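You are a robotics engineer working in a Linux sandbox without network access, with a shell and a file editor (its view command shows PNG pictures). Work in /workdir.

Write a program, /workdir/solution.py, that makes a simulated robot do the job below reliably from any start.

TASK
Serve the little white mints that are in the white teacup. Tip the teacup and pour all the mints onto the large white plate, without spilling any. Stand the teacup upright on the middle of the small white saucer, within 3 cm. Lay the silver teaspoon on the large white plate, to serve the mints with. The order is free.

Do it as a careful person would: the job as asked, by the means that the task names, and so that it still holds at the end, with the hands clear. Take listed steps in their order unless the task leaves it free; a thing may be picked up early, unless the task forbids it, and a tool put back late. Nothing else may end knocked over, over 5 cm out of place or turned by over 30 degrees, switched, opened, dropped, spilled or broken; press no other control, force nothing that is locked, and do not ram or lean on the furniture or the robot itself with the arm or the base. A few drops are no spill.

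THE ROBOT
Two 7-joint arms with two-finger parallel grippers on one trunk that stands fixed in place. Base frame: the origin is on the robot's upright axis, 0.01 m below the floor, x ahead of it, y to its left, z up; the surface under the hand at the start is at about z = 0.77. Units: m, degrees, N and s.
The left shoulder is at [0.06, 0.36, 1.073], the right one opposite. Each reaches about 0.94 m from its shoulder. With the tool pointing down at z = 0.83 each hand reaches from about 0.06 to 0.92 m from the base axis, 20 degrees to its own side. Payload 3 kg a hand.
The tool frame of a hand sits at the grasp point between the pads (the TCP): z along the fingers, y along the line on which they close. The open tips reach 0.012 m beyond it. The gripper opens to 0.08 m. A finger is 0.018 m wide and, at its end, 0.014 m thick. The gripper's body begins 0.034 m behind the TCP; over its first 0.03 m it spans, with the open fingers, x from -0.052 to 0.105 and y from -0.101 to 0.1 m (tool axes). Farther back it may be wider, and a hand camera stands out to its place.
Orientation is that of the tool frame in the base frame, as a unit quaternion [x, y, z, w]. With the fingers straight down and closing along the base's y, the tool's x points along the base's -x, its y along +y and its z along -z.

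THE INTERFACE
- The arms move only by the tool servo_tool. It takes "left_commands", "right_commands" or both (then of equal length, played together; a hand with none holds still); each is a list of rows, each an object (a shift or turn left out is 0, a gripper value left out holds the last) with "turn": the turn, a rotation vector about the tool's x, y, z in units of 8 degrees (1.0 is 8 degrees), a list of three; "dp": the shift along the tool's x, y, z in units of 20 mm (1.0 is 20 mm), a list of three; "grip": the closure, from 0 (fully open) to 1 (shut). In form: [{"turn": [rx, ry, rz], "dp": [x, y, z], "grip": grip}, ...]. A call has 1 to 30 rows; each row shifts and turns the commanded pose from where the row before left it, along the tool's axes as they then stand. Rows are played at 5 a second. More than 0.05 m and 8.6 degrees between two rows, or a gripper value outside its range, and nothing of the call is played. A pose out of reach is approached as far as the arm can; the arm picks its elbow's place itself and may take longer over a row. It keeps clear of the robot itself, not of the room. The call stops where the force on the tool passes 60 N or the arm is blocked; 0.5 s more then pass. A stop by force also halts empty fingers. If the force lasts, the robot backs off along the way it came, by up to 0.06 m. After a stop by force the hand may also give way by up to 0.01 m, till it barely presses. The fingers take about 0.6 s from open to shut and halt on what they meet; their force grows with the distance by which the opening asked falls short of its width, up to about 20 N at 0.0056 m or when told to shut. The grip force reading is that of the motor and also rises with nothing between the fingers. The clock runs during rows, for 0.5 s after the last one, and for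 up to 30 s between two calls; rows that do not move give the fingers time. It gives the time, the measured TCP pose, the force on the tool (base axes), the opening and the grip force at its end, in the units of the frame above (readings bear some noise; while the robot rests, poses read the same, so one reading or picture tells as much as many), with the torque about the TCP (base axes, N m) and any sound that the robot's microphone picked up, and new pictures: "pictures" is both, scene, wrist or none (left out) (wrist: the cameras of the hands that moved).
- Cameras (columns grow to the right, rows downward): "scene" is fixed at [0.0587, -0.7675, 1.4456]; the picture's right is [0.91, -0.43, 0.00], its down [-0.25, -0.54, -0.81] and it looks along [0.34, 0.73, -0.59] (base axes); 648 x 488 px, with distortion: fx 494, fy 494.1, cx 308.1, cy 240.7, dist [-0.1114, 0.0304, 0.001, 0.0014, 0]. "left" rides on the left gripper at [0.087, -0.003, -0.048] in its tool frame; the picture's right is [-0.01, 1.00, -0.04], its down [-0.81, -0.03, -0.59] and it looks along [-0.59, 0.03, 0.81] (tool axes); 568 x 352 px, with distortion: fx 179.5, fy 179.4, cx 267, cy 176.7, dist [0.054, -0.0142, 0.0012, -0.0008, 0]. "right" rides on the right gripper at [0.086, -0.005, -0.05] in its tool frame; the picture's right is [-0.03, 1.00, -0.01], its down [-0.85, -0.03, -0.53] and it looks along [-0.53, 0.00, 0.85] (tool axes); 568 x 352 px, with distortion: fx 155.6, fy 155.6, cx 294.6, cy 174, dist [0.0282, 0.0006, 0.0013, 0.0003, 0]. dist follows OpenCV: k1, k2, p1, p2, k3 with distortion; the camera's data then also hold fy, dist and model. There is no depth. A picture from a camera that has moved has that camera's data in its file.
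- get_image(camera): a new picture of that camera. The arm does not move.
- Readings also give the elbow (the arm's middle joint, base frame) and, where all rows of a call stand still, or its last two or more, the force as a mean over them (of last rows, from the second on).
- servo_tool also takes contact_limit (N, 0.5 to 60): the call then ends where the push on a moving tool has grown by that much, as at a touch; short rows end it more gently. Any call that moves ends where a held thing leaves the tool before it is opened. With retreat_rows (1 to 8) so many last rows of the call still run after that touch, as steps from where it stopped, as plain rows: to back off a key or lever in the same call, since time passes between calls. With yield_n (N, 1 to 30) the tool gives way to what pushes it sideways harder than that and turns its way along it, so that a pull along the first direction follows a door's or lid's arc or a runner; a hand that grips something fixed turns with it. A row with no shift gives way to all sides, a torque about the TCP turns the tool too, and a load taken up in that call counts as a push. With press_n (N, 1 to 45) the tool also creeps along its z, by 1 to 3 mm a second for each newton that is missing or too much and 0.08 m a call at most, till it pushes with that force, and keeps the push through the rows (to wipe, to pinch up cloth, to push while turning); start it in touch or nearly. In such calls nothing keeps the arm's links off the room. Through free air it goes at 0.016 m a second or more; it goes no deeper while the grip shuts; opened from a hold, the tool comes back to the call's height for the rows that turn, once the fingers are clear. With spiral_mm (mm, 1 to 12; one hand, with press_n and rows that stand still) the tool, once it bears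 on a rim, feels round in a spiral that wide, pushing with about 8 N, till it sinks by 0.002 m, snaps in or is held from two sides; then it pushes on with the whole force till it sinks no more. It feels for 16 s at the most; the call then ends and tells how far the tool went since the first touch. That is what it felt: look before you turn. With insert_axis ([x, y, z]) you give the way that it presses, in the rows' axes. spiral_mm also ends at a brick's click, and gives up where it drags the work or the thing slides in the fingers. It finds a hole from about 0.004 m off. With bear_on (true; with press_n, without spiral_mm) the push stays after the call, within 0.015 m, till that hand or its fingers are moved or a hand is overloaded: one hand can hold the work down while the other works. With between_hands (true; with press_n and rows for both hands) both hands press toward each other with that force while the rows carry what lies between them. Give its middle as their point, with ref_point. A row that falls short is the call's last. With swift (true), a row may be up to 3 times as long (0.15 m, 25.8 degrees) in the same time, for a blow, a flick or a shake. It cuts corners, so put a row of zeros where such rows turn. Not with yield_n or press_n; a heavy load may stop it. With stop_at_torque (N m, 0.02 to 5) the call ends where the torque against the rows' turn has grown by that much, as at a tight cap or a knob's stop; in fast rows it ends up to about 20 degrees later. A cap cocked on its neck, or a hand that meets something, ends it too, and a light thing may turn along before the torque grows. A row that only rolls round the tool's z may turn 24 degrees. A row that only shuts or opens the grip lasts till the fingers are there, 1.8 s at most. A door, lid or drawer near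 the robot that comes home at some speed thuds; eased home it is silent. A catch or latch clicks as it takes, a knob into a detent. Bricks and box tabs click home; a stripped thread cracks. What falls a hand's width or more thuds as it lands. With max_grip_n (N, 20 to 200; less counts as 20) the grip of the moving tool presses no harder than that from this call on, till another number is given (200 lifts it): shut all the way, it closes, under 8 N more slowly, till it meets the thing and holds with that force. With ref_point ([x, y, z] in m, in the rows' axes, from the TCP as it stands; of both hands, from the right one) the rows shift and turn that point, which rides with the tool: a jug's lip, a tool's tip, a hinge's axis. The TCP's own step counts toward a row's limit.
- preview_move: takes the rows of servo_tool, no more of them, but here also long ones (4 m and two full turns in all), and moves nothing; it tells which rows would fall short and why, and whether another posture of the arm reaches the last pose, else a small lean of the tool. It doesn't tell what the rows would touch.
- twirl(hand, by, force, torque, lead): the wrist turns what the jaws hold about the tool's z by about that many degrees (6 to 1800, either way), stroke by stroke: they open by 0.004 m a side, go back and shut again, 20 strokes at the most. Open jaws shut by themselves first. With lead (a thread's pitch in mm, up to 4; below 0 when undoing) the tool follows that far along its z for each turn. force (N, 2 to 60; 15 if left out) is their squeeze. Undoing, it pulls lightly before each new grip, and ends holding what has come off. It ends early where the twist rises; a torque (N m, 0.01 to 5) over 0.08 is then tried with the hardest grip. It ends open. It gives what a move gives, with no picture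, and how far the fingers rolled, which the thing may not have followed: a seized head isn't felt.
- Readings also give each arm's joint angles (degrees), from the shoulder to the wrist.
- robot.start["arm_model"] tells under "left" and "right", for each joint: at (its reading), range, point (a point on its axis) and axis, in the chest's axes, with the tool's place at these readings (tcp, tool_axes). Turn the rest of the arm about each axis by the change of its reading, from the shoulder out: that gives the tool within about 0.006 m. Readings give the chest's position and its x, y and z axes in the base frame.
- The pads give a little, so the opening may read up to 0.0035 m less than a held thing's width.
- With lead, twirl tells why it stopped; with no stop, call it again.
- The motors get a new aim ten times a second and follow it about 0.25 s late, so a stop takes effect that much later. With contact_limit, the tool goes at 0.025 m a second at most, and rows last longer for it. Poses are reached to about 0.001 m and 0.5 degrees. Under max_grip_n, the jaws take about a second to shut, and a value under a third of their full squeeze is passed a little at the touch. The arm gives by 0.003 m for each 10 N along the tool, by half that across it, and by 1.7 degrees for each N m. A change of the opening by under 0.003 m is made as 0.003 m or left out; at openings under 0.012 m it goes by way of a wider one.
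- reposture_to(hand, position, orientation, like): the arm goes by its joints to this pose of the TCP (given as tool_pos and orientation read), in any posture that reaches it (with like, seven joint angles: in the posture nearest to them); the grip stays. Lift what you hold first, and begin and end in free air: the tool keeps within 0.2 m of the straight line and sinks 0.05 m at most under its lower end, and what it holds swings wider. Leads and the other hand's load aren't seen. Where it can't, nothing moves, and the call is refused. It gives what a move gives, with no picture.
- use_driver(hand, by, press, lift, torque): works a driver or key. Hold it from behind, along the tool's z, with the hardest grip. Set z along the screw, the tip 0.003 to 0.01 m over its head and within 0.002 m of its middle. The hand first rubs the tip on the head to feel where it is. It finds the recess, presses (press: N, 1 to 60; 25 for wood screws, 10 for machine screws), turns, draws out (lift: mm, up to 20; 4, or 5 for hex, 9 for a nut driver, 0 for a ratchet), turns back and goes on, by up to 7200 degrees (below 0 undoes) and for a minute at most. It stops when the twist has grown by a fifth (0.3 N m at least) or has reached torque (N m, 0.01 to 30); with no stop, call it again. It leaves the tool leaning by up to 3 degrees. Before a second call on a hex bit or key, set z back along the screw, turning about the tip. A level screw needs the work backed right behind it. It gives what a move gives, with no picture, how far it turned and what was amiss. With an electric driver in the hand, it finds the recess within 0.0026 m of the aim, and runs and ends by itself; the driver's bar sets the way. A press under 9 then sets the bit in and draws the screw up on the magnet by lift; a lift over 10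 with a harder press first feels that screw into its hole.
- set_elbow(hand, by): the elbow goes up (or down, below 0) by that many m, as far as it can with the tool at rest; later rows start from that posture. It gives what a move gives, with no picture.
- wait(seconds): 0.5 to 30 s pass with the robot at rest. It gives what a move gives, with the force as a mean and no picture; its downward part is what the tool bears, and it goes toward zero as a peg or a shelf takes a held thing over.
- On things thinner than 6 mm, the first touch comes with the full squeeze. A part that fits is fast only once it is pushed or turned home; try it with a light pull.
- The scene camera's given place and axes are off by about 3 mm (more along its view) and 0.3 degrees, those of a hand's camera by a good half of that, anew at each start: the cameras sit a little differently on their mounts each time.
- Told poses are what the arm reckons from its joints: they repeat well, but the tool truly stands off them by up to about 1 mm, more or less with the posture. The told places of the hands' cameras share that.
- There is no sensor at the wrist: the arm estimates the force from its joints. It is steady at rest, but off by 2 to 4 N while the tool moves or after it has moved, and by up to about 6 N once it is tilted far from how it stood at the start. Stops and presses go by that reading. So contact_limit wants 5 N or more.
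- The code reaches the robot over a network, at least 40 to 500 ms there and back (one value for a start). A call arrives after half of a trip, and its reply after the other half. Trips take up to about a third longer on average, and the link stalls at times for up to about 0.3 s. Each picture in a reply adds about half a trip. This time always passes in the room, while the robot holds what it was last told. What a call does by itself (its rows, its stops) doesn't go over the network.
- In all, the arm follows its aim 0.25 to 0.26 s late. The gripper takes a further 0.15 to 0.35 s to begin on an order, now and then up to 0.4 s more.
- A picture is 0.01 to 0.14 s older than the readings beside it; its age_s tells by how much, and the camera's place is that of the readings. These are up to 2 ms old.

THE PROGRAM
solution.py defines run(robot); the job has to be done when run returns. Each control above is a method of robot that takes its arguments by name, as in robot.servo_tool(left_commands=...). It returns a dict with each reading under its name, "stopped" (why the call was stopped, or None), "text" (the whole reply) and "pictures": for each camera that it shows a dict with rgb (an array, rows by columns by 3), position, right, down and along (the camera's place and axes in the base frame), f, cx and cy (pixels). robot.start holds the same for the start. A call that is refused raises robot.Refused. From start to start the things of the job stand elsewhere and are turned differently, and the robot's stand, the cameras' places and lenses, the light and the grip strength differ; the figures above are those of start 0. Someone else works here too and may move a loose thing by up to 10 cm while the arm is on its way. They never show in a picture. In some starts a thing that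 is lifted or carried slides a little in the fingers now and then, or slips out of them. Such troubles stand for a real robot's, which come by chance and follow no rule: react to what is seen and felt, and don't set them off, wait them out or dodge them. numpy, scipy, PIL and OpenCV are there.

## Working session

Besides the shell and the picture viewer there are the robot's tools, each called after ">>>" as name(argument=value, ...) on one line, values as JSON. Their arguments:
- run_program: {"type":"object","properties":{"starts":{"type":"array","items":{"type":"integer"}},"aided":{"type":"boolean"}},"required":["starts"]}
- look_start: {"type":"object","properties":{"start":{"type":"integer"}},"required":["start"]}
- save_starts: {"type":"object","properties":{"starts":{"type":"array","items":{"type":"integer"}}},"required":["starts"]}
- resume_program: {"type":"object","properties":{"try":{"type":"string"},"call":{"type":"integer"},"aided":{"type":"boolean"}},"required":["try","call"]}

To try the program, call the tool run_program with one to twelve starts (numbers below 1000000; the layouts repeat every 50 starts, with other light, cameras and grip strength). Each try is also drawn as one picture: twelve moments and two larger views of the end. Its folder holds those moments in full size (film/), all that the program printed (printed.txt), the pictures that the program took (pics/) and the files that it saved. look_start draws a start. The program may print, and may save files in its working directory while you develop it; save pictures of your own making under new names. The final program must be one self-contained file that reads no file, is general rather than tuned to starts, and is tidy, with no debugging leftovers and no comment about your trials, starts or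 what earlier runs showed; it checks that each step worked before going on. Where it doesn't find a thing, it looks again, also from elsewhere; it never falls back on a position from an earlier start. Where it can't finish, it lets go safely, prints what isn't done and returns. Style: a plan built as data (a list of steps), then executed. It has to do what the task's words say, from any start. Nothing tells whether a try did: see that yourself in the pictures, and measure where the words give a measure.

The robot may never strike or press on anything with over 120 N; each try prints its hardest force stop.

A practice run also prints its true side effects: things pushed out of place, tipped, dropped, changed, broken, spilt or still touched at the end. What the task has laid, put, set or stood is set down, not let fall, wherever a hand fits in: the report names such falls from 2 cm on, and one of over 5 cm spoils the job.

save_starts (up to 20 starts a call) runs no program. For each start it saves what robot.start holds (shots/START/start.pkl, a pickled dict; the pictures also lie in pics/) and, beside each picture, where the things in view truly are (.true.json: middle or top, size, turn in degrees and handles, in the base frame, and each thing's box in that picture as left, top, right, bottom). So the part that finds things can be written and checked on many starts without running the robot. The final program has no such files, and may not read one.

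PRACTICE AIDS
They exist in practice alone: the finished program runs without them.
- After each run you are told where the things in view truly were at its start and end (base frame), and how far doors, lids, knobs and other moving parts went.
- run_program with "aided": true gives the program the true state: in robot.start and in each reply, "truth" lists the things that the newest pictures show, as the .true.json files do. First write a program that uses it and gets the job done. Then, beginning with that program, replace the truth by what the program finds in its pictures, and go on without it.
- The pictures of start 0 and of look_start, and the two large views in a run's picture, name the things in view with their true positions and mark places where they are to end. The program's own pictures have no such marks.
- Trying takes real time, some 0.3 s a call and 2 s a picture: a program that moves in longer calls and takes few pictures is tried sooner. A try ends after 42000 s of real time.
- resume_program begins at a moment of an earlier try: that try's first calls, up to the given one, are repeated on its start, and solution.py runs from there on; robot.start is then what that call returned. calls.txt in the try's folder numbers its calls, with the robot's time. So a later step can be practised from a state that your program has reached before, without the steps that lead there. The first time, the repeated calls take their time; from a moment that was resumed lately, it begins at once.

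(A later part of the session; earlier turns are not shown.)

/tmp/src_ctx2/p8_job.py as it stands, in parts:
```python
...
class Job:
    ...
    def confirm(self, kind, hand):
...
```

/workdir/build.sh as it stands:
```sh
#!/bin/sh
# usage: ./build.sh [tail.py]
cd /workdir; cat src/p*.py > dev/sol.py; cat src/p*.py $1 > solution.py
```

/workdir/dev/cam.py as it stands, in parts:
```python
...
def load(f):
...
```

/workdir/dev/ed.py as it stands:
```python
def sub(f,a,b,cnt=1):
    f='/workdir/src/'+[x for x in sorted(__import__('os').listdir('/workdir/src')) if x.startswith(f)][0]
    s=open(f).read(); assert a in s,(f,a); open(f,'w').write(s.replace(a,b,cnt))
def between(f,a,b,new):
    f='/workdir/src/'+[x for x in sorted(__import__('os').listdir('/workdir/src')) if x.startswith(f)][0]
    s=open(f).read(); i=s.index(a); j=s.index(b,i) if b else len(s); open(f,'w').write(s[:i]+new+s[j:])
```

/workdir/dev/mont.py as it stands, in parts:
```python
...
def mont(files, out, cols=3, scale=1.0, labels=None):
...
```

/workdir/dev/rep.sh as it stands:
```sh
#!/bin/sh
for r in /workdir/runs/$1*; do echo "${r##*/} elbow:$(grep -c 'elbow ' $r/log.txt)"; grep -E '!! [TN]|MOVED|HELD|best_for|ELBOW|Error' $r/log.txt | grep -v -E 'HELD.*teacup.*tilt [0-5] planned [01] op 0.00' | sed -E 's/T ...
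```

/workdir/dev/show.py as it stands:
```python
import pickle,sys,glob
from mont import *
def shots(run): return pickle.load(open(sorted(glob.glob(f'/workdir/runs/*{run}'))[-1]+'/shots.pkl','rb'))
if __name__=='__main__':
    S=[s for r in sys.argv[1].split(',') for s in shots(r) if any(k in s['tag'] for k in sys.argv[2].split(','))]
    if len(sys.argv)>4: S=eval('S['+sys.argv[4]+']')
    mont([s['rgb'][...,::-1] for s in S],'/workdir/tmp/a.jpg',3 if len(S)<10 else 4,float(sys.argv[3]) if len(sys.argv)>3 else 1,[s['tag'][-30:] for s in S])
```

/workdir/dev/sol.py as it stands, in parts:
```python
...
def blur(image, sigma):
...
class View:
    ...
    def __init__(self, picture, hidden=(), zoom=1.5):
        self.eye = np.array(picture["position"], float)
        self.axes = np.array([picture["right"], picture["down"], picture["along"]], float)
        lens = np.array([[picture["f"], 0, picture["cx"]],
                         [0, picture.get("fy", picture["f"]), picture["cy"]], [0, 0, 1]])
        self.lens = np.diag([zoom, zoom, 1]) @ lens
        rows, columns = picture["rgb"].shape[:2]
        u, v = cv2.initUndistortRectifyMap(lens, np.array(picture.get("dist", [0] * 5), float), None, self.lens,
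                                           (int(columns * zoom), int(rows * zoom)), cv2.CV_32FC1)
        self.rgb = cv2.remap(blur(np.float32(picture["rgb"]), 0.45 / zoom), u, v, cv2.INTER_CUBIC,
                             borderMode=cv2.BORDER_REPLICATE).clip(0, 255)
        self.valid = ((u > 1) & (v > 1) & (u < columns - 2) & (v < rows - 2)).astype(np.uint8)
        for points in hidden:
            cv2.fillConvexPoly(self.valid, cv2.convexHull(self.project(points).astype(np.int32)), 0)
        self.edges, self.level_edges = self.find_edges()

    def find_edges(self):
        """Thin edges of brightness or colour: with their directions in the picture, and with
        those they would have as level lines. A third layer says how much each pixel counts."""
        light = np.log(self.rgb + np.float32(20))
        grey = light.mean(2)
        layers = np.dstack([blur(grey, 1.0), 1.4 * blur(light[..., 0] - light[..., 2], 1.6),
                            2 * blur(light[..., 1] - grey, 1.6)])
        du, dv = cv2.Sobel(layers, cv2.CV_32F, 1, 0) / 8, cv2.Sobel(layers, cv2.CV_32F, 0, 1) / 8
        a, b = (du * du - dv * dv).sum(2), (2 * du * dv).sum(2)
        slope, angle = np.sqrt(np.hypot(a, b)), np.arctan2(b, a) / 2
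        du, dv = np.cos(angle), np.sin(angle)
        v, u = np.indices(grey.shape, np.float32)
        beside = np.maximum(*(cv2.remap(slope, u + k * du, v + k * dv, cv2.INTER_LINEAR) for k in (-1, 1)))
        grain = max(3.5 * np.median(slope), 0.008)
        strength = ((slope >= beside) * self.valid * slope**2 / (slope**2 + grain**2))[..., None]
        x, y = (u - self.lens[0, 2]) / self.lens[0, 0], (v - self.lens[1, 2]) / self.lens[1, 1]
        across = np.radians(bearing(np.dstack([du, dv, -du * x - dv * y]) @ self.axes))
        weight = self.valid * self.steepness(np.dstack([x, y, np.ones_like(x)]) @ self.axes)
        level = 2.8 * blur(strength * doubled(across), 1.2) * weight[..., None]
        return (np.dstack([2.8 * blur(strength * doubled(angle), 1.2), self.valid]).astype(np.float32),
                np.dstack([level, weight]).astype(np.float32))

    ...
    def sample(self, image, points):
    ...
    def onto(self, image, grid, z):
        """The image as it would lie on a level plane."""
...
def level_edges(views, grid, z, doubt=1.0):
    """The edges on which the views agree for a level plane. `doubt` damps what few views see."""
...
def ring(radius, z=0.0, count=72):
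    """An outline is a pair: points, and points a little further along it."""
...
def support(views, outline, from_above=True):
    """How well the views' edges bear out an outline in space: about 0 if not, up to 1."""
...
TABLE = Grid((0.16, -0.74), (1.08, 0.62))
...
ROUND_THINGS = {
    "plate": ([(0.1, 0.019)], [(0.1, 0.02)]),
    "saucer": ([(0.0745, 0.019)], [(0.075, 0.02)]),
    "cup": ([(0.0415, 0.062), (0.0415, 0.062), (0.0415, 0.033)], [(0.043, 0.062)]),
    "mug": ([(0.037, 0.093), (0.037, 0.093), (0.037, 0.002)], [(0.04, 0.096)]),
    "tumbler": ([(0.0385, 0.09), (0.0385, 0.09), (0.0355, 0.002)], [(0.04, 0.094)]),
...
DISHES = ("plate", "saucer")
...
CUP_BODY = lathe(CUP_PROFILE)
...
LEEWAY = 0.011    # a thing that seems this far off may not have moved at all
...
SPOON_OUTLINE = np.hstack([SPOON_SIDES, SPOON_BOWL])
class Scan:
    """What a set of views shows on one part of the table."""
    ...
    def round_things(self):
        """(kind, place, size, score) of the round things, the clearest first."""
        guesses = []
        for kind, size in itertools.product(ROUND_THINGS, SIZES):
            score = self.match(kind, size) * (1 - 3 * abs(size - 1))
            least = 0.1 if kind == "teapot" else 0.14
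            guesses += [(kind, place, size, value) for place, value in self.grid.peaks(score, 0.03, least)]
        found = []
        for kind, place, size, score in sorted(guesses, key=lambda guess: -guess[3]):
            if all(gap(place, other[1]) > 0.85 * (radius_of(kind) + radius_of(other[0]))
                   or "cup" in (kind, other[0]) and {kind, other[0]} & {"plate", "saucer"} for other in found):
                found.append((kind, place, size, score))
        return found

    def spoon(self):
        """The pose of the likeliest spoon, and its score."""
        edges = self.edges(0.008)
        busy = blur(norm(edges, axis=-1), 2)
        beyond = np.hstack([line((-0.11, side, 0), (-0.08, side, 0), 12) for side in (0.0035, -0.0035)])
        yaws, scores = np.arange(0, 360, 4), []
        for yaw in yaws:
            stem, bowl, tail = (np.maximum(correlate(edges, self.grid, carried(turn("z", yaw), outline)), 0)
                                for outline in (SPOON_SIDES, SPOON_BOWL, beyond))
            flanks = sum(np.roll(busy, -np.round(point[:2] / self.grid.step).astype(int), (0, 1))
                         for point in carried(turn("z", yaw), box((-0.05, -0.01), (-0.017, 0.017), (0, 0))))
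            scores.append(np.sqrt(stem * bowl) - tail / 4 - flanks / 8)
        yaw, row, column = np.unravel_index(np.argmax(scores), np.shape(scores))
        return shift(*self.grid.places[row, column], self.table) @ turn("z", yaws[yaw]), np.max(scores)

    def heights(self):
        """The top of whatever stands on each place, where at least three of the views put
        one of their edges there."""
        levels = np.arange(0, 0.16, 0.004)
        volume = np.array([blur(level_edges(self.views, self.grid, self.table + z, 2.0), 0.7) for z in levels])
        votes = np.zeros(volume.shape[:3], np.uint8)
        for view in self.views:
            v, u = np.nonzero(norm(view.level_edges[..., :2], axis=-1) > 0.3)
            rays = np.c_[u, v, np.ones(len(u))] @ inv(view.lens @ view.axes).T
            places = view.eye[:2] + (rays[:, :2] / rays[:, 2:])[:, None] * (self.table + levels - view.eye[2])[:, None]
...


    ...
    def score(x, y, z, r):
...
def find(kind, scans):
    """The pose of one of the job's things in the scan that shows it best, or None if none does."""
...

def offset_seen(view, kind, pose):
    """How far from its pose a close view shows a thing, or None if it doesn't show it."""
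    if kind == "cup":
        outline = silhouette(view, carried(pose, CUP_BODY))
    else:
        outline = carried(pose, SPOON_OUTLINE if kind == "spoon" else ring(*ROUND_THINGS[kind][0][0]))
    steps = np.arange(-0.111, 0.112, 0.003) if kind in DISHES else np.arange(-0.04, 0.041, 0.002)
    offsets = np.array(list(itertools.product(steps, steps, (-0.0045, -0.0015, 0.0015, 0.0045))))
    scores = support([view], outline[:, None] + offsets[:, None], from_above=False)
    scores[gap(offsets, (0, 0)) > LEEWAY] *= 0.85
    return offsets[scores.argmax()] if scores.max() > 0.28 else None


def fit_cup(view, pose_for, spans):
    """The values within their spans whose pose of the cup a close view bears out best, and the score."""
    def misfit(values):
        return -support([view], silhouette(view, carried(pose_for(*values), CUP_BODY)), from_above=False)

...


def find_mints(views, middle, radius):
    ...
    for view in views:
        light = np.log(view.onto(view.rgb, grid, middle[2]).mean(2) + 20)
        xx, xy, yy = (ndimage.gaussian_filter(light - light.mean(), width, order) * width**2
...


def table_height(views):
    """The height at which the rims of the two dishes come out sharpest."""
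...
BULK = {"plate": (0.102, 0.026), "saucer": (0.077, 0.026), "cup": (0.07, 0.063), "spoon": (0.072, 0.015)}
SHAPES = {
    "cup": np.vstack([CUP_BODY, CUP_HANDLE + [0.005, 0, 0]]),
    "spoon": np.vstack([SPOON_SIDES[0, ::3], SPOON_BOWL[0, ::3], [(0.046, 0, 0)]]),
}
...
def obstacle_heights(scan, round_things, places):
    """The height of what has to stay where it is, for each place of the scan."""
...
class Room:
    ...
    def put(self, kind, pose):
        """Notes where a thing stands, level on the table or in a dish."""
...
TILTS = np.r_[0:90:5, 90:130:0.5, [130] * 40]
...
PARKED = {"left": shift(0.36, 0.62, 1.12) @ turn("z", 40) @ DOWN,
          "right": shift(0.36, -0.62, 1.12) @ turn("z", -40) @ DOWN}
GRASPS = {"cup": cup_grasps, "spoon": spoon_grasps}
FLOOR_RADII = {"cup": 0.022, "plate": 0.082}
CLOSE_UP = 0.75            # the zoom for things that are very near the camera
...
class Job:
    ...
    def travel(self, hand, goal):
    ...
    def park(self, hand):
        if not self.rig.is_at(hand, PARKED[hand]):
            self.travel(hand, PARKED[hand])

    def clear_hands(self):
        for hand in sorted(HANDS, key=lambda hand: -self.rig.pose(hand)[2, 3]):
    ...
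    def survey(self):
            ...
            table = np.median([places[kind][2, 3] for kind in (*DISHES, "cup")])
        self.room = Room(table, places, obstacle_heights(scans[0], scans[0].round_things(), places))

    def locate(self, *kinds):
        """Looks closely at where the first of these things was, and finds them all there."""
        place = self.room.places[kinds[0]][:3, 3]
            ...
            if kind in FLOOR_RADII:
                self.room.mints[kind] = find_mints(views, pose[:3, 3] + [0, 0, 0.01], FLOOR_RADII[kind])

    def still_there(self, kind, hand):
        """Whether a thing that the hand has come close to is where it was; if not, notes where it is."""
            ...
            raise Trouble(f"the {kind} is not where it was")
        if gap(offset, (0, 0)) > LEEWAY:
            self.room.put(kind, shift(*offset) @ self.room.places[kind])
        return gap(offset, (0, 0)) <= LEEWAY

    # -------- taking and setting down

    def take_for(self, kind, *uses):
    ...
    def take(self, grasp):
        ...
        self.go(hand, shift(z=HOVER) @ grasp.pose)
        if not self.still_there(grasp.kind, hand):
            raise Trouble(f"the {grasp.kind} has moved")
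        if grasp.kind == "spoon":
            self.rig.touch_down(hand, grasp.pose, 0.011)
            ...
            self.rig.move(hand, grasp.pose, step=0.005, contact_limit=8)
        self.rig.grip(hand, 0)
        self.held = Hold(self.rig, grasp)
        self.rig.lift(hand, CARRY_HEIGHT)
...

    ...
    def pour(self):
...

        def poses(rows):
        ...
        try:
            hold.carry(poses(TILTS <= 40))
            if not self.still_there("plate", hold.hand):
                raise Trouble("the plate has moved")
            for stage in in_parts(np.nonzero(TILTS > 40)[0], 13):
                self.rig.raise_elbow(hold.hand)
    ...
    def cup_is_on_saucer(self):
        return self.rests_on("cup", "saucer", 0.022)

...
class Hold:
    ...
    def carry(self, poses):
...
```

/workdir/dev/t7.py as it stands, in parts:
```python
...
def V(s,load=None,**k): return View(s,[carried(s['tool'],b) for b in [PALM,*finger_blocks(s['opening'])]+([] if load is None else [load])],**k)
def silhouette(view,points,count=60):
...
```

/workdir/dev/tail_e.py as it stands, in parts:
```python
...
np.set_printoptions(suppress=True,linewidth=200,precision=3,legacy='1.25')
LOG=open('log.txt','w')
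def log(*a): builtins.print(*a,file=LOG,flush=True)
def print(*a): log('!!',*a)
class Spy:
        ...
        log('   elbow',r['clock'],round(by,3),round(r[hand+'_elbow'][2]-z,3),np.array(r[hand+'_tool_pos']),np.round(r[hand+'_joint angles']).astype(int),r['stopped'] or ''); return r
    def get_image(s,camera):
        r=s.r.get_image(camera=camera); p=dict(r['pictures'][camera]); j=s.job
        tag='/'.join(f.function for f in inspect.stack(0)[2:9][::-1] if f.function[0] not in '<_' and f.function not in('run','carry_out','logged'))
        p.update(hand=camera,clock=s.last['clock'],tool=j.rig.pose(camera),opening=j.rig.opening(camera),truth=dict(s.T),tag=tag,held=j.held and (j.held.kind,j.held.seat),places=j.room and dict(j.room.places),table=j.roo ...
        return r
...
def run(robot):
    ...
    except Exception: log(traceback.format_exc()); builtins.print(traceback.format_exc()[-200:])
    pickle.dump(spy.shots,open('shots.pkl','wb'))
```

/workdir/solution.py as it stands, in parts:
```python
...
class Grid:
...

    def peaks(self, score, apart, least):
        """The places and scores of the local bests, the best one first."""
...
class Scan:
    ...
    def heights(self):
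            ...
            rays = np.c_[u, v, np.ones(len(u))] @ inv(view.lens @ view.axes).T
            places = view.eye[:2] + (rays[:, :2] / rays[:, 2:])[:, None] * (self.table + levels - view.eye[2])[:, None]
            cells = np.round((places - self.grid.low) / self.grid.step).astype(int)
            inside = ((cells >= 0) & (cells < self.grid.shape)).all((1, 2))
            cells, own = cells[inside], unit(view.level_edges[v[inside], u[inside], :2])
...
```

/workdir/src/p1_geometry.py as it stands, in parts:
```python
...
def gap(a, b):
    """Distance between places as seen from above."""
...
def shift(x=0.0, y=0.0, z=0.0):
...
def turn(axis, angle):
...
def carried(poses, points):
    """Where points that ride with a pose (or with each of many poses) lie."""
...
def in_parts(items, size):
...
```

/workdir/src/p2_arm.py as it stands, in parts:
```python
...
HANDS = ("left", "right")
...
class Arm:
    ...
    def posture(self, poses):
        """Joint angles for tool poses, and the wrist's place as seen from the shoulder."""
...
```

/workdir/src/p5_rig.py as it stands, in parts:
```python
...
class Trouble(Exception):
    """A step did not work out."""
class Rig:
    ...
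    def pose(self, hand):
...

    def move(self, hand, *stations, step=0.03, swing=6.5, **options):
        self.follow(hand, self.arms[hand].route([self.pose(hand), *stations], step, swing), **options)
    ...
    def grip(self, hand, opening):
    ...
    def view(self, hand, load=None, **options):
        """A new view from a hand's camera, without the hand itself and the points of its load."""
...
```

```bash
cd /workdir && c() { sed -E 's/ +/ /g; s/array//; s/[(),\x27]//g' | cut -c1-150; }; grep -B5 -A6 'MOVED 395.8' runs/019_start100/log.txt | c; echo; grep -B4 -A7 'MOVED 374.5' runs/019_start168/log.txt | c; echo;  grep -B3 -A6 'MOVED 383.9' runs/019_start155/log.txt | c; echo; grep -B3 -A3 'MOVED 432.2' runs/019_start158/log.txt | c; echo; grep -B1 'elbow' runs/019_start159/log.txt | c | head -24;  grep -B3 -A2 'MOVED 592.4' runs/019_start168/log.txt | c
```

```text
 382.1 l 20 [0.705 0.172 0.95 ] F [-3.0 1.4 0.6] op 0.0701 q [ 58 39 -48 97 19 56 -95] 
 elbow 383.6 0.026 0.02 [0.705 0.172 0.95 ] [ 42 31 -27 97 2 54 -85] 
 388.4 l 20 [0.701 0.166 0.84 ] F [-1.3 -0.3 1.6] op 0.0701 q [ 41 46 -28 89 18 59 -39] 
 # offset_seen spoon [ 4. 0. -4.]
 395.8 l 30 [0.702 0.166 0.794] F [-2.0 3.6 0.8] op 0.0701 q [ 39 51 -26 88 19 55 -39] 
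 MOVED 395.8 teaspoon [0.715 0.135 0.777] 102.0 -> [0.786 0.131 0.777] 104.0 18
 398.6 l 15 [0.702 0.165 0.784] F [-1.6 1.5 0.8] op 0.0701 q [ 40 52 -27 88 20 55 -40] stop stopped in row 10 left hand: the force on the tool changed
 400.6 l 3 [0.701 0.165 0.784] F [-1.5 1.8 -0.3] op 0.0 q [ 40 52 -27 88 20 55 -40] 
 402.0 l 3 [0.702 0.165 0.809] F [-2.2 1.3 -1.1] op 0.0 q [ 40 50 -28 88 19 56 -39] 
 HELD 402.0 teaspoon [-14. -75. -24.] tilt 18 planned 0 op 0.0
!! Trying to lay the spoon on the plate: the spoon is not in the hand
== start_afresh

 363.5 l 3 [0.683 0.254 0.944] F [-0.4 -1.0 0.6] op 0.07 q [ 15 18 -6 121 3 26 -178] 
 367.3 l 15 [0.705 0.229 0.84 ] F [0.1 0.7 2.0] op 0.07 q [ 19 37 -8 102 7 42 -154] 
 # offset_seen spoon [-2. -2. -4.]
 374.5 l 30 [0.705 0.23 0.794] F [0.5 0.6 3.7] op 0.07 q [ 19 42 -8 101 9 38 -154] 
 MOVED 374.5 teaspoon [0.703 0.215 0.776] -101.0 -> [0.695 0.271 0.776] -100.0 18
 376.2 l 14 [0.707 0.23 0.794] F [0.1 0.8 3.3] op 0.07 q [ 19 42 -8 100 9 38 -154] stop stopped in row 5 left hand: the force on the tool changed by a
 378.2 l 3 [0.706 0.229 0.795] F [0.0 0.1 4.8] op 0.0 q [ 19 42 -8 101 9 38 -154] 
 MOVED 378.2 teaspoon [0.695 0.271 0.776] -100.0 -> [0.702 0.246 0.776] -106.0 8
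 379.5 l 3 [0.705 0.229 0.82 ] F [-0.1 -1.0 1.5] op 0.0 q [ 19 39 -8 102 8 40 -154] 
 HELD 379.5 teaspoon [-18. -18. -36.] tilt 0 planned 0 op 0.0
!! Trying to lay the spoon on the plate: the spoon is not in the hand
== start_afresh

 376.2 l 20 [0.605 0.169 0.954] F [-0.9 -0.7 0.9] op 0.0299 q [ 1 14 19 119 -10 48 -65] 
 380.9 l 20 [0.613 0.15 0.954] F [-0.5 0.1 0.5] op 0.0299 q [ 12 16 9 116 -3 49 31] 
 383.9 l 12 [0.613 0.149 0.836] F [-1.1 -1.3 0.9] op 0.0299 q [ 14 28 6 118 -5 34 42] 
 MOVED 383.9 teaspoon [0.623 0.151 0.774] -163.0 -> [0.662 0.203 0.774] -162.0 18
 # offset_seen spoon None
!! Trying to lay the spoon on the plate: the spoon is not where it was
== start_afresh
 393.2 l 20 [0.613 0.147 1.097] F [-0.4 -2.0 0.3] op 0.0299 q [ 14 7 8 106 -1 67 39] 
 MOVED 393.2 teaspoon [0.662 0.203 0.774] -162.0 -> [0.683 0.228 0.774] -165.0 0
 397.9 l 20 [0.47 0.414 1.121] F [0.6 -2.7 -0.1] op 0.0299 q [ 0 -26 -7 137 -3 68 25] 

 424.7 l 20 [0.795 0.257 0.945] F [1.9 0.3 0.5] op 0.05 q [ 15 47 -12 67 12 72 12] 
 429.7 l 20 [0.8 0.255 0.941] F [0.6 0.3 0.9] op 0.05 q [ 28 48 -29 71 23 67 100] 
 432.2 l 8 [0.8 0.256 0.837] F [1.2 1.1 -0.7] op 0.05 q [ 26 56 -26 72 25 58 98] 
 MOVED 432.2 teaspoon [0.796 0.21 0.775] 79.0 -> [0.748 0.247 0.775] 83.0 9
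 # offset_seen spoon [-40. 40. -2.]
!! Trying to lay the spoon on the plate: the spoon has moved
== start_afresh

 101.2 r 20 [ 0.633 -0.129 0.882] F [1.1 -0.8 0.8] op 0.0324 q [-29 36 54 127 46 0 -85] 
 elbow 102.7 0.03 0.024 [ 0.633 -0.13 0.883] [ -6 26 30 123 76 12 -106] 
--
 238.8 r 20 [ 0.508 -0.232 1.013] F [0.6 -0.1 0.1] op 0.0799 q [-72 26 101 130 -46 78 -28] 
 elbow 240.0 0.03 0.025 [ 0.508 -0.232 1.012] [-87 11 112 131 -34 69 -37] 
--
 248.2 r 7 [ 0.528 -0.191 0.928] F [-1.0 -1.5 -0.7] op 0.0799 q [-105 -28 122 116 17 74 -17] 
 elbow 249.7 0.023 0.019 [ 0.528 -0.191 0.928] [-129 -18 149 117 4 72 -7] 
--
 277.2 r 4 [ 0.465 -0.485 0.866] F [0.7 -0.5 -0.5] op 0.005 q [-144 -36 113 130 59 86 -162] 
 elbow 278.5 0.05 0.038 [ 0.465 -0.485 0.866] [-162 -22 132 132 47 73 -155] 
--
 280.8 r 1 [ 0.467 -0.56 0.859] F [0.2 0.0 -0.8] op 0.005 q [-160 -40 120 122 54 88 -165] 
 elbow 281.8 0.048 0.012 [ 0.467 -0.56 0.858] [-163 -36 124 122 51 84 -163] 
--
 297.1 r 4 [ 0.441 -0.261 0.84 ] F [-0.2 -1.4 -1.2] op 0.005 q [-114 -29 117 140 63 74 -158] 
 elbow 298.6 0.031 0.028 [ 0.441 -0.261 0.84 ] [-144 -15 147 142 51 61 -151] 
--
 324.2 r 20 [ 0.389 -0.449 1.119] F [0.1 -1.0 0.4] op 0.023 q [-146 52 128 142 -7 80 -86] 
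 elbow 325.4 0.083 0.048 [ 0.389 -0.448 1.119] [-162 40 140 142 6 80 -99] 
 330.0 r 20 [ 0.366 -0.581 1.119] F [0.7 -1.5 0.2] op 0.023 q [-148 66 129 143 -46 84 16] 
 elbow 331.2 0.129 0.065 [ 0.366 -0.58 1.119] [-163 52 136 145 -33 72 4] 
 333.0 r 6 [ 0.36 -0.62 1.12] F [0.5 -0.5 0.5] op 0.023 q [-149 57 126 136 -42 87 37] 
 elbow 334.2 0.103 0.05 [ 0.36 -0.62 1.121] [-163 45 133 138 -32 78 27] 
 # offset_seen plate [0. 3. 2.]
 590.8 l 30 [ 0.385 -0.266 0.79 ] F [-0.9 0.7 4.1] op 0.0323 q [ 46 50 16 90 12 39 -91] stop stopped in row 30 left hand: the force on the tool change
 592.4 l 3 [ 0.385 -0.266 0.79 ] F [-0.5 1.0 3.4] op 0.052 q [ 46 50 16 90 12 39 -91] 
 MOVED 592.4 side plate [0.408 -0.225 0.779] -142.0 -> [0.41 -0.23 0.779] -139.0 0
 594.4 l 6 [ 0.385 -0.265 0.844] F [-0.3 -0.9 1.3] op 0.0524 q [ 45 44 16 92 12 43 -90] 
== locate plate spoon
```

```bash
cd /workdir/dev && cat > t17.py <<'E'
from t7 import *
import resource,sys
def mem(t): print(t,resource.getrusage(0).ru_maxrss//1000,round(time.time()-t0,1))
t0=time.time()
S=shots('019_start159')[:18]; mem('load')
views=[V(s) for s in S]; mem('views')
table=table_height(views); mem('table')
scans=[Scan(views,TABLE,table)]
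places={k:find(k,scans) for k in BULK}; mem('find')
rt=scans[0].round_things(); mem('round')
h=obstacle_heights(scans[0],rt,places); mem('heights'); print(h.sum(),places['spoon'][:3,3])
E
python t17.py; cat > t16.py <<'E'
from t7 import *
import glob,sys
ims=[]
for d in sorted(glob.glob('../runs/'+sys.argv[1]+'*')):
    out=[]
    try: A=shots(d[8:])
    except Exception: continue
    for s in A:
        t=s['tag']
        if 'still_there' in t:
            kind='plate' if t.startswith('pour') or 'lay_spoon' in t else 'saucer' if 'stand_cup' in t else 'cup' if 'take_cup' in t else 'spoon'
            v=V(s,s['held'] and carried(s['held'][1],SHAPES[s['held'][0]]),zoom=.75); P=s['places'][kind]
            o=sol.silhouette(v,carried(P,CUP_BODY)) if kind=='cup' else carried(P,SPOON_OUTLINE if kind=='spoon' else ring(*ROUND_THINGS[kind][0][0]))
            steps=np.arange(-.111,.112,.003) if kind in DISHES else np.arange(-.04,.041,.002)
            offs=np.array(list(itertools.product(steps,steps,(-.0045,-.0015,.0015,.0045)))); sc=support([v],o[:,None]+offs[:,None],False); near=gap(offs,(0,0))<=LEEWAY
            out.append('%s %.2f/%.2f'%(t[:4]+kind[:2],sc[near].max(),sc[~near].max()))
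            if '159' in d and t.startswith('pour'): ims.append(s['rgb'][...,::-1])
    print(d[8:],*out,sep=' | ')
if ims: mont(ims,'../tmp/a.jpg',2,.9)
E
python t16.py 019
```

```text
load 185 0.1
views 489 2.4
table 492 4.7
find 663 12.1
round 663 15.3
heights 726 20.2
1352.1399998594225 [0.786 0.217 0.762]
019_start111 | takecu 0.52/0.35 | pourpl 0.72/0.39 | stansa 0.55/0.34 | takesp 0.64/0.47 | takesp 0.70/0.51 | lay_pl 0.58/0.24
019_start155 | takecu 0.53/0.37 | pourpl 0.61/0.28 | stansa 0.70/0.37 | takesp 0.01/0.13 | takesp 0.67/0.51 | lay_pl 0.78/0.32
019_start158 | takecu 0.62/0.37 | pourpl 0.64/0.50 | stansa 0.55/0.43 | takesp 0.03/0.50 | takesp 0.45/0.44 | lay_pl 0.74/0.46
019_start159 | takecu 0.57/0.34 | pourpl 0.05/0.27 | takecu 0.59/0.44 | pourpl 0.06/0.27 | takecu 0.56/0.37 | pourpl 0.04/0.25 | takecu 0.57/0.37 | pourpl 0.52/0.49 | stansa 0.62/0.28 | takesp 0.48/0.32 | takesp 0.52/0.41 | lay_pl 0.69/0.15
019_start164 | takecu 0.52/0.35 | pourpl 0.63/0.32 | stansa 0.65/0.34 | takesp 0.61/0.43 | takesp 0.55/0.43 | lay_pl 0.65/0.39
019_start168 | takecu 0.62/0.35 | pourpl 0.56/0.39 | stansa 0.82/0.35 | takesp 0.63/0.52 | takesp 0.54/0.41 | lay_pl 0.52/0.50
```

View /workdir/tmp/a.jpg

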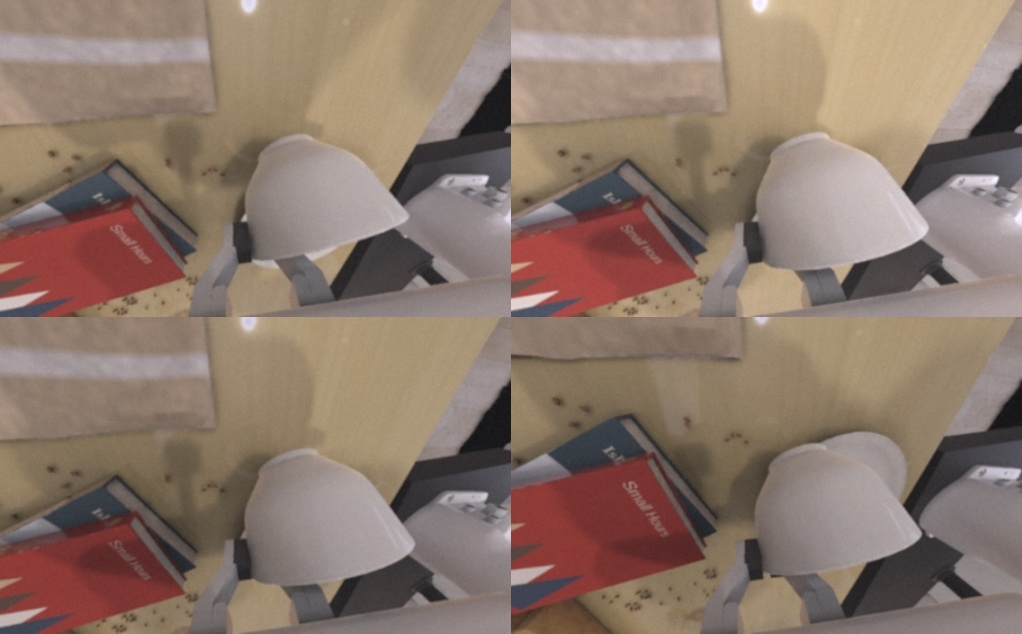

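```bash
cd /workdir/dev && cat > e2.py <<'E'
from ed import *
# memory
sub('p3','''        self.rgb = cv2.remap(blur(np.float32(picture["rgb"]), 0.45 / zoom), u, v, cv2.INTER_CUBIC,
                             borderMode=cv2.BORDER_REPLICATE).clip(0, 255)
''','''        rgb = cv2.remap(blur(np.float32(picture["rgb"]), 0.45 / zoom), u, v, cv2.INTER_CUBIC,
                        borderMode=cv2.BORDER_REPLICATE)
        light = np.log(rgb.clip(0, 255) + np.float32(20))
        self.grey = light.mean(2)
''')
sub('p3','self.find_edges()','self.find_edges(light)')
sub('p3','def find_edges(self):','def find_edges(self, light):')
sub('p3','''        light = np.log(self.rgb + np.float32(20))
        grey = light.mean(2)
        layers = np.dstack([blur(grey, 1.0), 1.4 * blur(light[..., 0] - light[..., 2], 1.6),
                            2 * blur(light[..., 1] - grey, 1.6)])
''','''        layers = np.dstack([blur(self.grey, 1.0), 1.4 * blur(light[..., 0] - light[..., 2], 1.6),
                            2 * blur(light[..., 1] - self.grey, 1.6)])
''')
sub('p3','np.indices(grey.shape','np.indices(slope.shape')
sub('p4','light = np.log(view.onto(view.rgb, grid, middle[2]).mean(2) + 20)','light = view.onto(view.grey, grid, middle[2])')
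sub('p4','''        yaws, scores = np.arange(0, 360, 4), []
        for yaw in yaws:''','''        found = []
        for yaw in range(0, 360, 4):''')
between('p4','            scores.append(np.sqrt(stem','    def heights','''            score = np.sqrt(stem * bowl) - tail / 4 - flanks / 8
            place = self.grid.places.reshape(-1, 2)[score.argmax()]
            found.append((shift(*place, self.table) @ turn("z", yaw), score.max()))
        return max(found, key=lambda spoon: spoon[1])

''')
sub('p4','''        volume = np.array([blur(level_edges(self.views, self.grid, self.table + z, 2.0), 0.7) for z in levels])
''','''        volume = np.zeros((len(levels), *self.grid.shape, 2), np.float16)
        for layer, z in zip(volume, levels):
            layer[:] = blur(level_edges(self.views, self.grid, self.table + z, 2.0), 0.7)
''')
# close looks
between('p4','def offset_seen','def fit_cup','''def offset_seen(view, kind, pose):
    """How far from its pose a close view shows a thing; None if the view has the place but not the thing."""
    if kind == "cup":
        outline = silhouette(view, carried(pose, CUP_BODY))
    else:
        outline = carried(pose, SPOON_OUTLINE if kind == "spoon" else ring(*ROUND_THINGS[kind][0][0]))
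    if view.sample(view.valid, outline[0]).mean() < 0.3:
        return np.zeros(3)
    steps = np.arange(-0.111, 0.112, 0.003) if kind in DISHES else np.arange(-0.04, 0.041, 0.002)
    offsets = np.array(list(itertools.product(steps, steps, (-0.0045, -0.0015, 0.0015, 0.0045))))
    scores = np.concatenate([support([view], outline[:, None] + some[:, None], from_above=False)
                             for some in in_parts(offsets, 2000)])
    scores[gap(offsets, (0, 0)) > LEEWAY] *= 0.8
    return offsets[scores.argmax()] if scores.max() > 0.22 else None


''')
sub('p8','''            hold.carry(poses(TILTS <= 40))
            if not self.still_there("plate", hold.hand):
                raise Trouble("the plate has moved")
            for stage in in_parts(np.nonzero(TILTS > 40)[0], 13):''','''            for stage in (TILTS <= 40, (TILTS > 40) & (TILTS <= 70)):
                hold.carry(poses(stage))
                self.confirm("plate", hold.hand)
            for stage in in_parts(np.nonzero(TILTS > 70)[0], 14):''')
sub('p8','''        if not self.still_there(grasp.kind, hand):
            raise Trouble(f"the {grasp.kind} has moved")
''','''        self.confirm(grasp.kind, hand)
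''')
sub('p8','''        self.rig.grip(hand, 0)
''','''        self.confirm(grasp.kind, hand)
        self.rig.grip(hand, 0)
''')
sub('p8','''    # -------- taking and setting down
''','''    def confirm(self, kind, hand):
        if not self.still_there(kind, hand):
            raise Trouble(f"the {kind} has moved")

    # -------- taking and setting down
''')
sub('p8','FLOOR_RADII = {"cup": 0.022,','FLOOR_RADII = {"cup": 0.026,')
sub('p8','pose[:3, 3] + [0, 0, 0.01], FLOOR','pose[:3, 3] + [0, 0, 0.013], FLOOR')
# posture
sub('p5','''    def move(self, hand''','''    def untwist(self, hand):
        """In free air: undoes a twist that the upper arm has gathered."""
        if abs(self.readings[hand + "_joint angles"][2]) > 25:
            with contextlib.suppress(self.robot.Refused):
                self.readings = self.robot.reposture_to(
                    hand=hand, position=self.readings[hand + "_tool_pos"],
                    orientation=self.readings[hand + "_orientation"],
                    like=self.arms[hand].posture(self.pose(hand))[0].tolist())

    def move(self, hand''')
sub('p8','''            self.travel(hand, PARKED[hand])
''','''            self.travel(hand, PARKED[hand])
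            self.rig.untwist(hand)
''')
sub('p8','''scans[0].round_things(), places))
''','''scans[0].round_things(), places))
        for hand in HANDS:
            self.rig.untwist(hand)
''')
s=open('/workdir/dev/tail_e.py').read()
s=s.replace("    def get_image(s,camera):","""    def reposture_to(s,**k):
        h=k['hand']; q=np.round(s.last[h+'_joint angles']).astype(int); t=s.last['clock']
        try: r=s.last=s.r.reposture_to(**k)
        except Exception as e: log('   REPOSTURE refused',q,e); raise
        log('   reposture',t,r['clock'],h,q,np.round(r[h+'_joint angles']).astype(int),np.round(k['like']).astype(int),np.array(r[h+'_tool_pos']),r['stopped'] or ''); return r
    def get_image(s,camera):""",1)
open('/workdir/dev/tail_e.py','w').write(s)
E
python e2.py; cd ..; ./build.sh dev/tail_e.py; cd dev; python t17.py; sed -i 's/ELBOW|/ELBOW|REPOST|/' rep.sh; cd ..;  c() { sed -E 's/ +/ /g; s/array//; s/[(),\x27]//g' | cut -c1-150; }; grep -E 'fit_cup|HELD.*cup' runs/019_start164/log.txt | c | awk '/fit_cup/{sub(/ # fit_cup/,"");printf "%s%s",$0,(NF>5?"\n":" ");next}{print}'; grep -E 'fit_cup|HELD.*cup' runs/019_start100/log.txt | c | awk '/fit_cup/{sub(/ # fit_cup/,"");printf "%s%s",$0,(NF>5?"\n":" ");next}{print}'
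```

```text
load 185 0.1
views 438 1.7
table 440 3.6
find 440 10.3
round 441 13.4
heights 635 18.3
1352.1959998574257 [0.786 0.217 0.762]
 [-6. 4. 3.] 0.48  HELD 143.6 teacup [ 0. -2. -0.] tilt 3 planned 0 op 0.0054
 [-6. 5. 4.] 0.37  [-6. 4. 1. -2. 2.] 0.39
 [-5. 4. 3.] 0.42  [-5. 4. 2. -0. 1.] 0.41
 [-4. 4. 3.] 0.44  [-6. 4. 1. -0. 3.] 0.44
 [-4. 3. 3.] 0.44  [-5. 3. 2. 0. 1.] 0.44
 [-4. 4. 5.] 0.37  [-6. 4. 2. -2. 3.] 0.4
 [-5. 4. 5.] 0.35  [-4. 3. 3. -2. -0.] 0.38
 [-4. 4. 5.] 0.34  [-4. 2. 1. -8. 7.] 0.36
 [-6. 6. 5.] 0.32  [-4. 2. 1. -7. 7.] 0.4
 HELD 194.7 teacup [-1. -3. 6.] tilt 135 planned 130 op 0.0054
 [-5. 2. 1.] 0.36  [-5. 4. 2. -2. 2.] 0.46
 HELD 199.0 teacup [ 2. -1. 3.] tilt 126 planned 130 op 0.0051
 [-4. 2. 4.] 0.41  [-4. 3. 1. -7. 2.] 0.46
 [-5. 2. 5.] 0.41  [-6. 4. 1. -7. 3.] 0.44
 HELD 222.4 teacup [3. 1. 1.] tilt 5 planned 0 op 0.0048
 [-4. 2. 5.] 0.29  [-5. 3. 4. -4. 3.] 0.34
 [-4. 3. 2.] 0.18  [ -4. 4. 1. -11. 4.] 0.32
 [-5. 3. 3.] 0.2  [ -4. 4. 1. -11. 6.] 0.36
 HELD 241.7 teacup [ 0. -1. 2.] tilt 9 planned 9 op 0.0045
 [-5. 4. 1.] 0.35  [ -4. 6. 3. -20. 3.] 0.39
 [-5. 4. 1.] 0.34  [ -4. 6. 2. -19. 3.] 0.4
 HELD 252.1 teacup [-4. -3. -2.] tilt 0 planned 9 op 0.0227
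 [-1. -5. -0.] 0.46  HELD 138.8 teacup [-3. 0. -2.] tilt 3 planned 0 op 0.0053
 [-1. -5. 1.] 0.5  [ 1. -6. -1. -3. -0.] 0.55
 [ 0. -5. 2.] 0.35  [ 0. -6. -1. -5. 1.] 0.48
 [ 1. -6. -1.] 0.44  [-1. -5. 1. -0. 2.] 0.47
 [ 1. -6. -1.] 0.56  [ 1. -6. -1. -3. 2.] 0.59
 [ 1. -6. -2.] 0.55  [ 1. -5. 1. -3. 1.] 0.56
 [ 1. -6. -1.] 0.5  [ 1. -6. -0. -2. 1.] 0.52
 [ 1. -6. -0.] 0.52  [-1. -5. -1. -3. 4.] 0.54
 [ 1. -6. -1.] 0.55  [-0. -6. -1. -4. 3.] 0.55
 [ 1. -6. -1.] 0.57  [ 1. -6. -1. -4. 1.] 0.57
 [ 1. -6. -1.] 0.58  [-0. -6. -1. -3. 3.] 0.59
 [ 1. -6. -2.] 0.57  [-0. -5. -2. -3. 3.] 0.59
 [ 1. -6. -1.] 0.6  [-0. -5. -2. -4. 4.] 0.6
 [-0. -5. 2.] 0.42  [-0. -5. -2. -7. 3.] 0.47
 HELD 217.2 teacup [-4. -1. -5.] tilt 6 planned 0 op 0.0046
 [-0. -5. 1.] 0.28  [-0. -5. -1. -9. 4.] 0.44
 HELD 240.1 teacup [-3. 1. -2.] tilt 5 planned 5 op 0.0046
 HELD 241.9 teacup [ 5. -6. -3.] tilt 0 planned 5 op 0.0226
```

```bash
cd /workdir && grep -n -E 'def (confirm|untwist|raise_elbow|feel_down|fit_cup)' solution.py && cd dev && python - <<'E'
from ed import *
sub('p4','''            places = view.eye[:2] + (rays[:, :2] / rays[:, 2:])[:, None] * (self.table + levels - view.eye[2])[:, None]
            cells = np.round((places - self.grid.low) / self.grid.step).astype(int)
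''','''            cells = np.stack([self.grid.cells(view.eye + rays / rays[:, 2:] * (self.table + z - view.eye[2]))
                              for z in levels], 1)
''')
sub('p3','''    def peaks(self''','''    def cells(self, places):
        return np.round((places[..., :2] - self.low) / self.step).clip(-1, self.shape).astype(np.int16)

    def peaks(self''')
E
cd .. && ./build.sh dev/tail_e.py && cd dev && python t17.py | tail -2 && cat > t18.py <<'E'
from t7 import *
import glob,sys
for d in sorted(glob.glob('../runs/01[89]*')):
    try: A=shots(d[8:])
    except Exception: continue
    out=[]
    for s in A:
        if s['tag'].endswith(('take/seen_offset','take_for/take')):
            o=offset_seen(V(s,zoom=.75),'cup',s['places']['cup']); out.append(None if o is None else (o*1000).round())
    print(d[8:],*out)
E
python t18.py
```

```text
559:def fit_cup(view, pose_for, spans):
638:    def raise_elbow(self, hand):
645:    def untwist(self, hand):
660:    def feel_down(self, hand, pose):
1103:    def confirm(self, kind, hand):
heights 564 18.0
1352.1959998574257 [0.786 0.217 0.762]
018_start100 [4. 0. 2.] [ 4. -4.  4.] [4. 2. 2.] [10.  4.  4.]
018_start103 [ 0. -4.  2.]
018_start111 [0. 0. 2.] [-2.  4.  2.]
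019_start111 [ 0. -2.  2.]
019_start155 [-4. -4.  2.]
019_start158 [0. 2. 4.]
019_start159 [ 2. -6.  4.] [ 2.  0. -2.] [ 6. -2.  4.] [ 6. -2.  4.]
019_start164 [2. 2. 2.]
019_start168 [ 2. -4.  2.]
```

```bash
cd /workdir/dev && python - <<'E'
from ed import *
sub('p8','def still_there(self, kind, hand):','def still_there(self, kind, hand, leeway=LEEWAY):')
sub('p8','''        if gap(offset, (0, 0)) > LEEWAY:
            self.room.put(kind, shift(*offset) @ self.room.places[kind])
        return gap(offset, (0, 0)) <= LEEWAY
''','''        if gap(offset, (0, 0)) <= leeway:
            return True
        self.room.put(kind, shift(*offset) @ self.room.places[kind])
        return False
''')
sub('p8','''    def confirm(self, kind, hand):
        if not self.still_there(kind, hand):''','''    def confirm(self, kind, hand, leeway=LEEWAY):
        if not self.still_there(kind, hand, leeway):''')
sub('p8','''        self.confirm(grasp.kind, hand)
        self.rig.grip(hand, 0)''','''        self.confirm(grasp.kind, hand, 1.5 * LEEWAY)
        self.rig.grip(hand, 0)''')
sub('p8','"saucer", 0.022)','"saucer", 0.015)')
s=open('tail_e.py').read()
s=s.replace("s.shots.append(p)","pickle.dump(p,SHOTS); SHOTS.flush()").replace("    pickle.dump(spy.shots,open('shots.pkl','wb'))\n","    import resource; log('mem',resource.getrusage(0).ru_maxrss//1000)\n").replace("LOG=open('log.txt','w')","LOG=open('log.txt','w'); SHOTS=open('shots.pkl','wb')")
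open('tail_e.py','w').write(s)
s=open('show.py').read()
s=s.replace("def shots(run): return pickle.load(open(sorted(glob.glob(f'/workdir/runs/*{run}'))[-1]+'/shots.pkl','rb'))","""def shots(run):
    f=open(sorted(glob.glob(f'/workdir/runs/*{run}'))[-1]+'/shots.pkl','rb'); S=[]
    while f.peek(1):
        x=pickle.load(f); S+=x if isinstance(x,list) else [x]
    return S""")
open('show.py','w').write(s)
E
cd .. && ./build.sh dev/tail_e.py && python -m pyflakes dev/sol.py 2>&1 | head; python -c "import ast;ast.parse(open('solution.py').read())"; df -h /workdir | tail -1
```

```text
python3.13: No module named pyflakes
/dev/vda        252G  4.1G   78G   6% /
```

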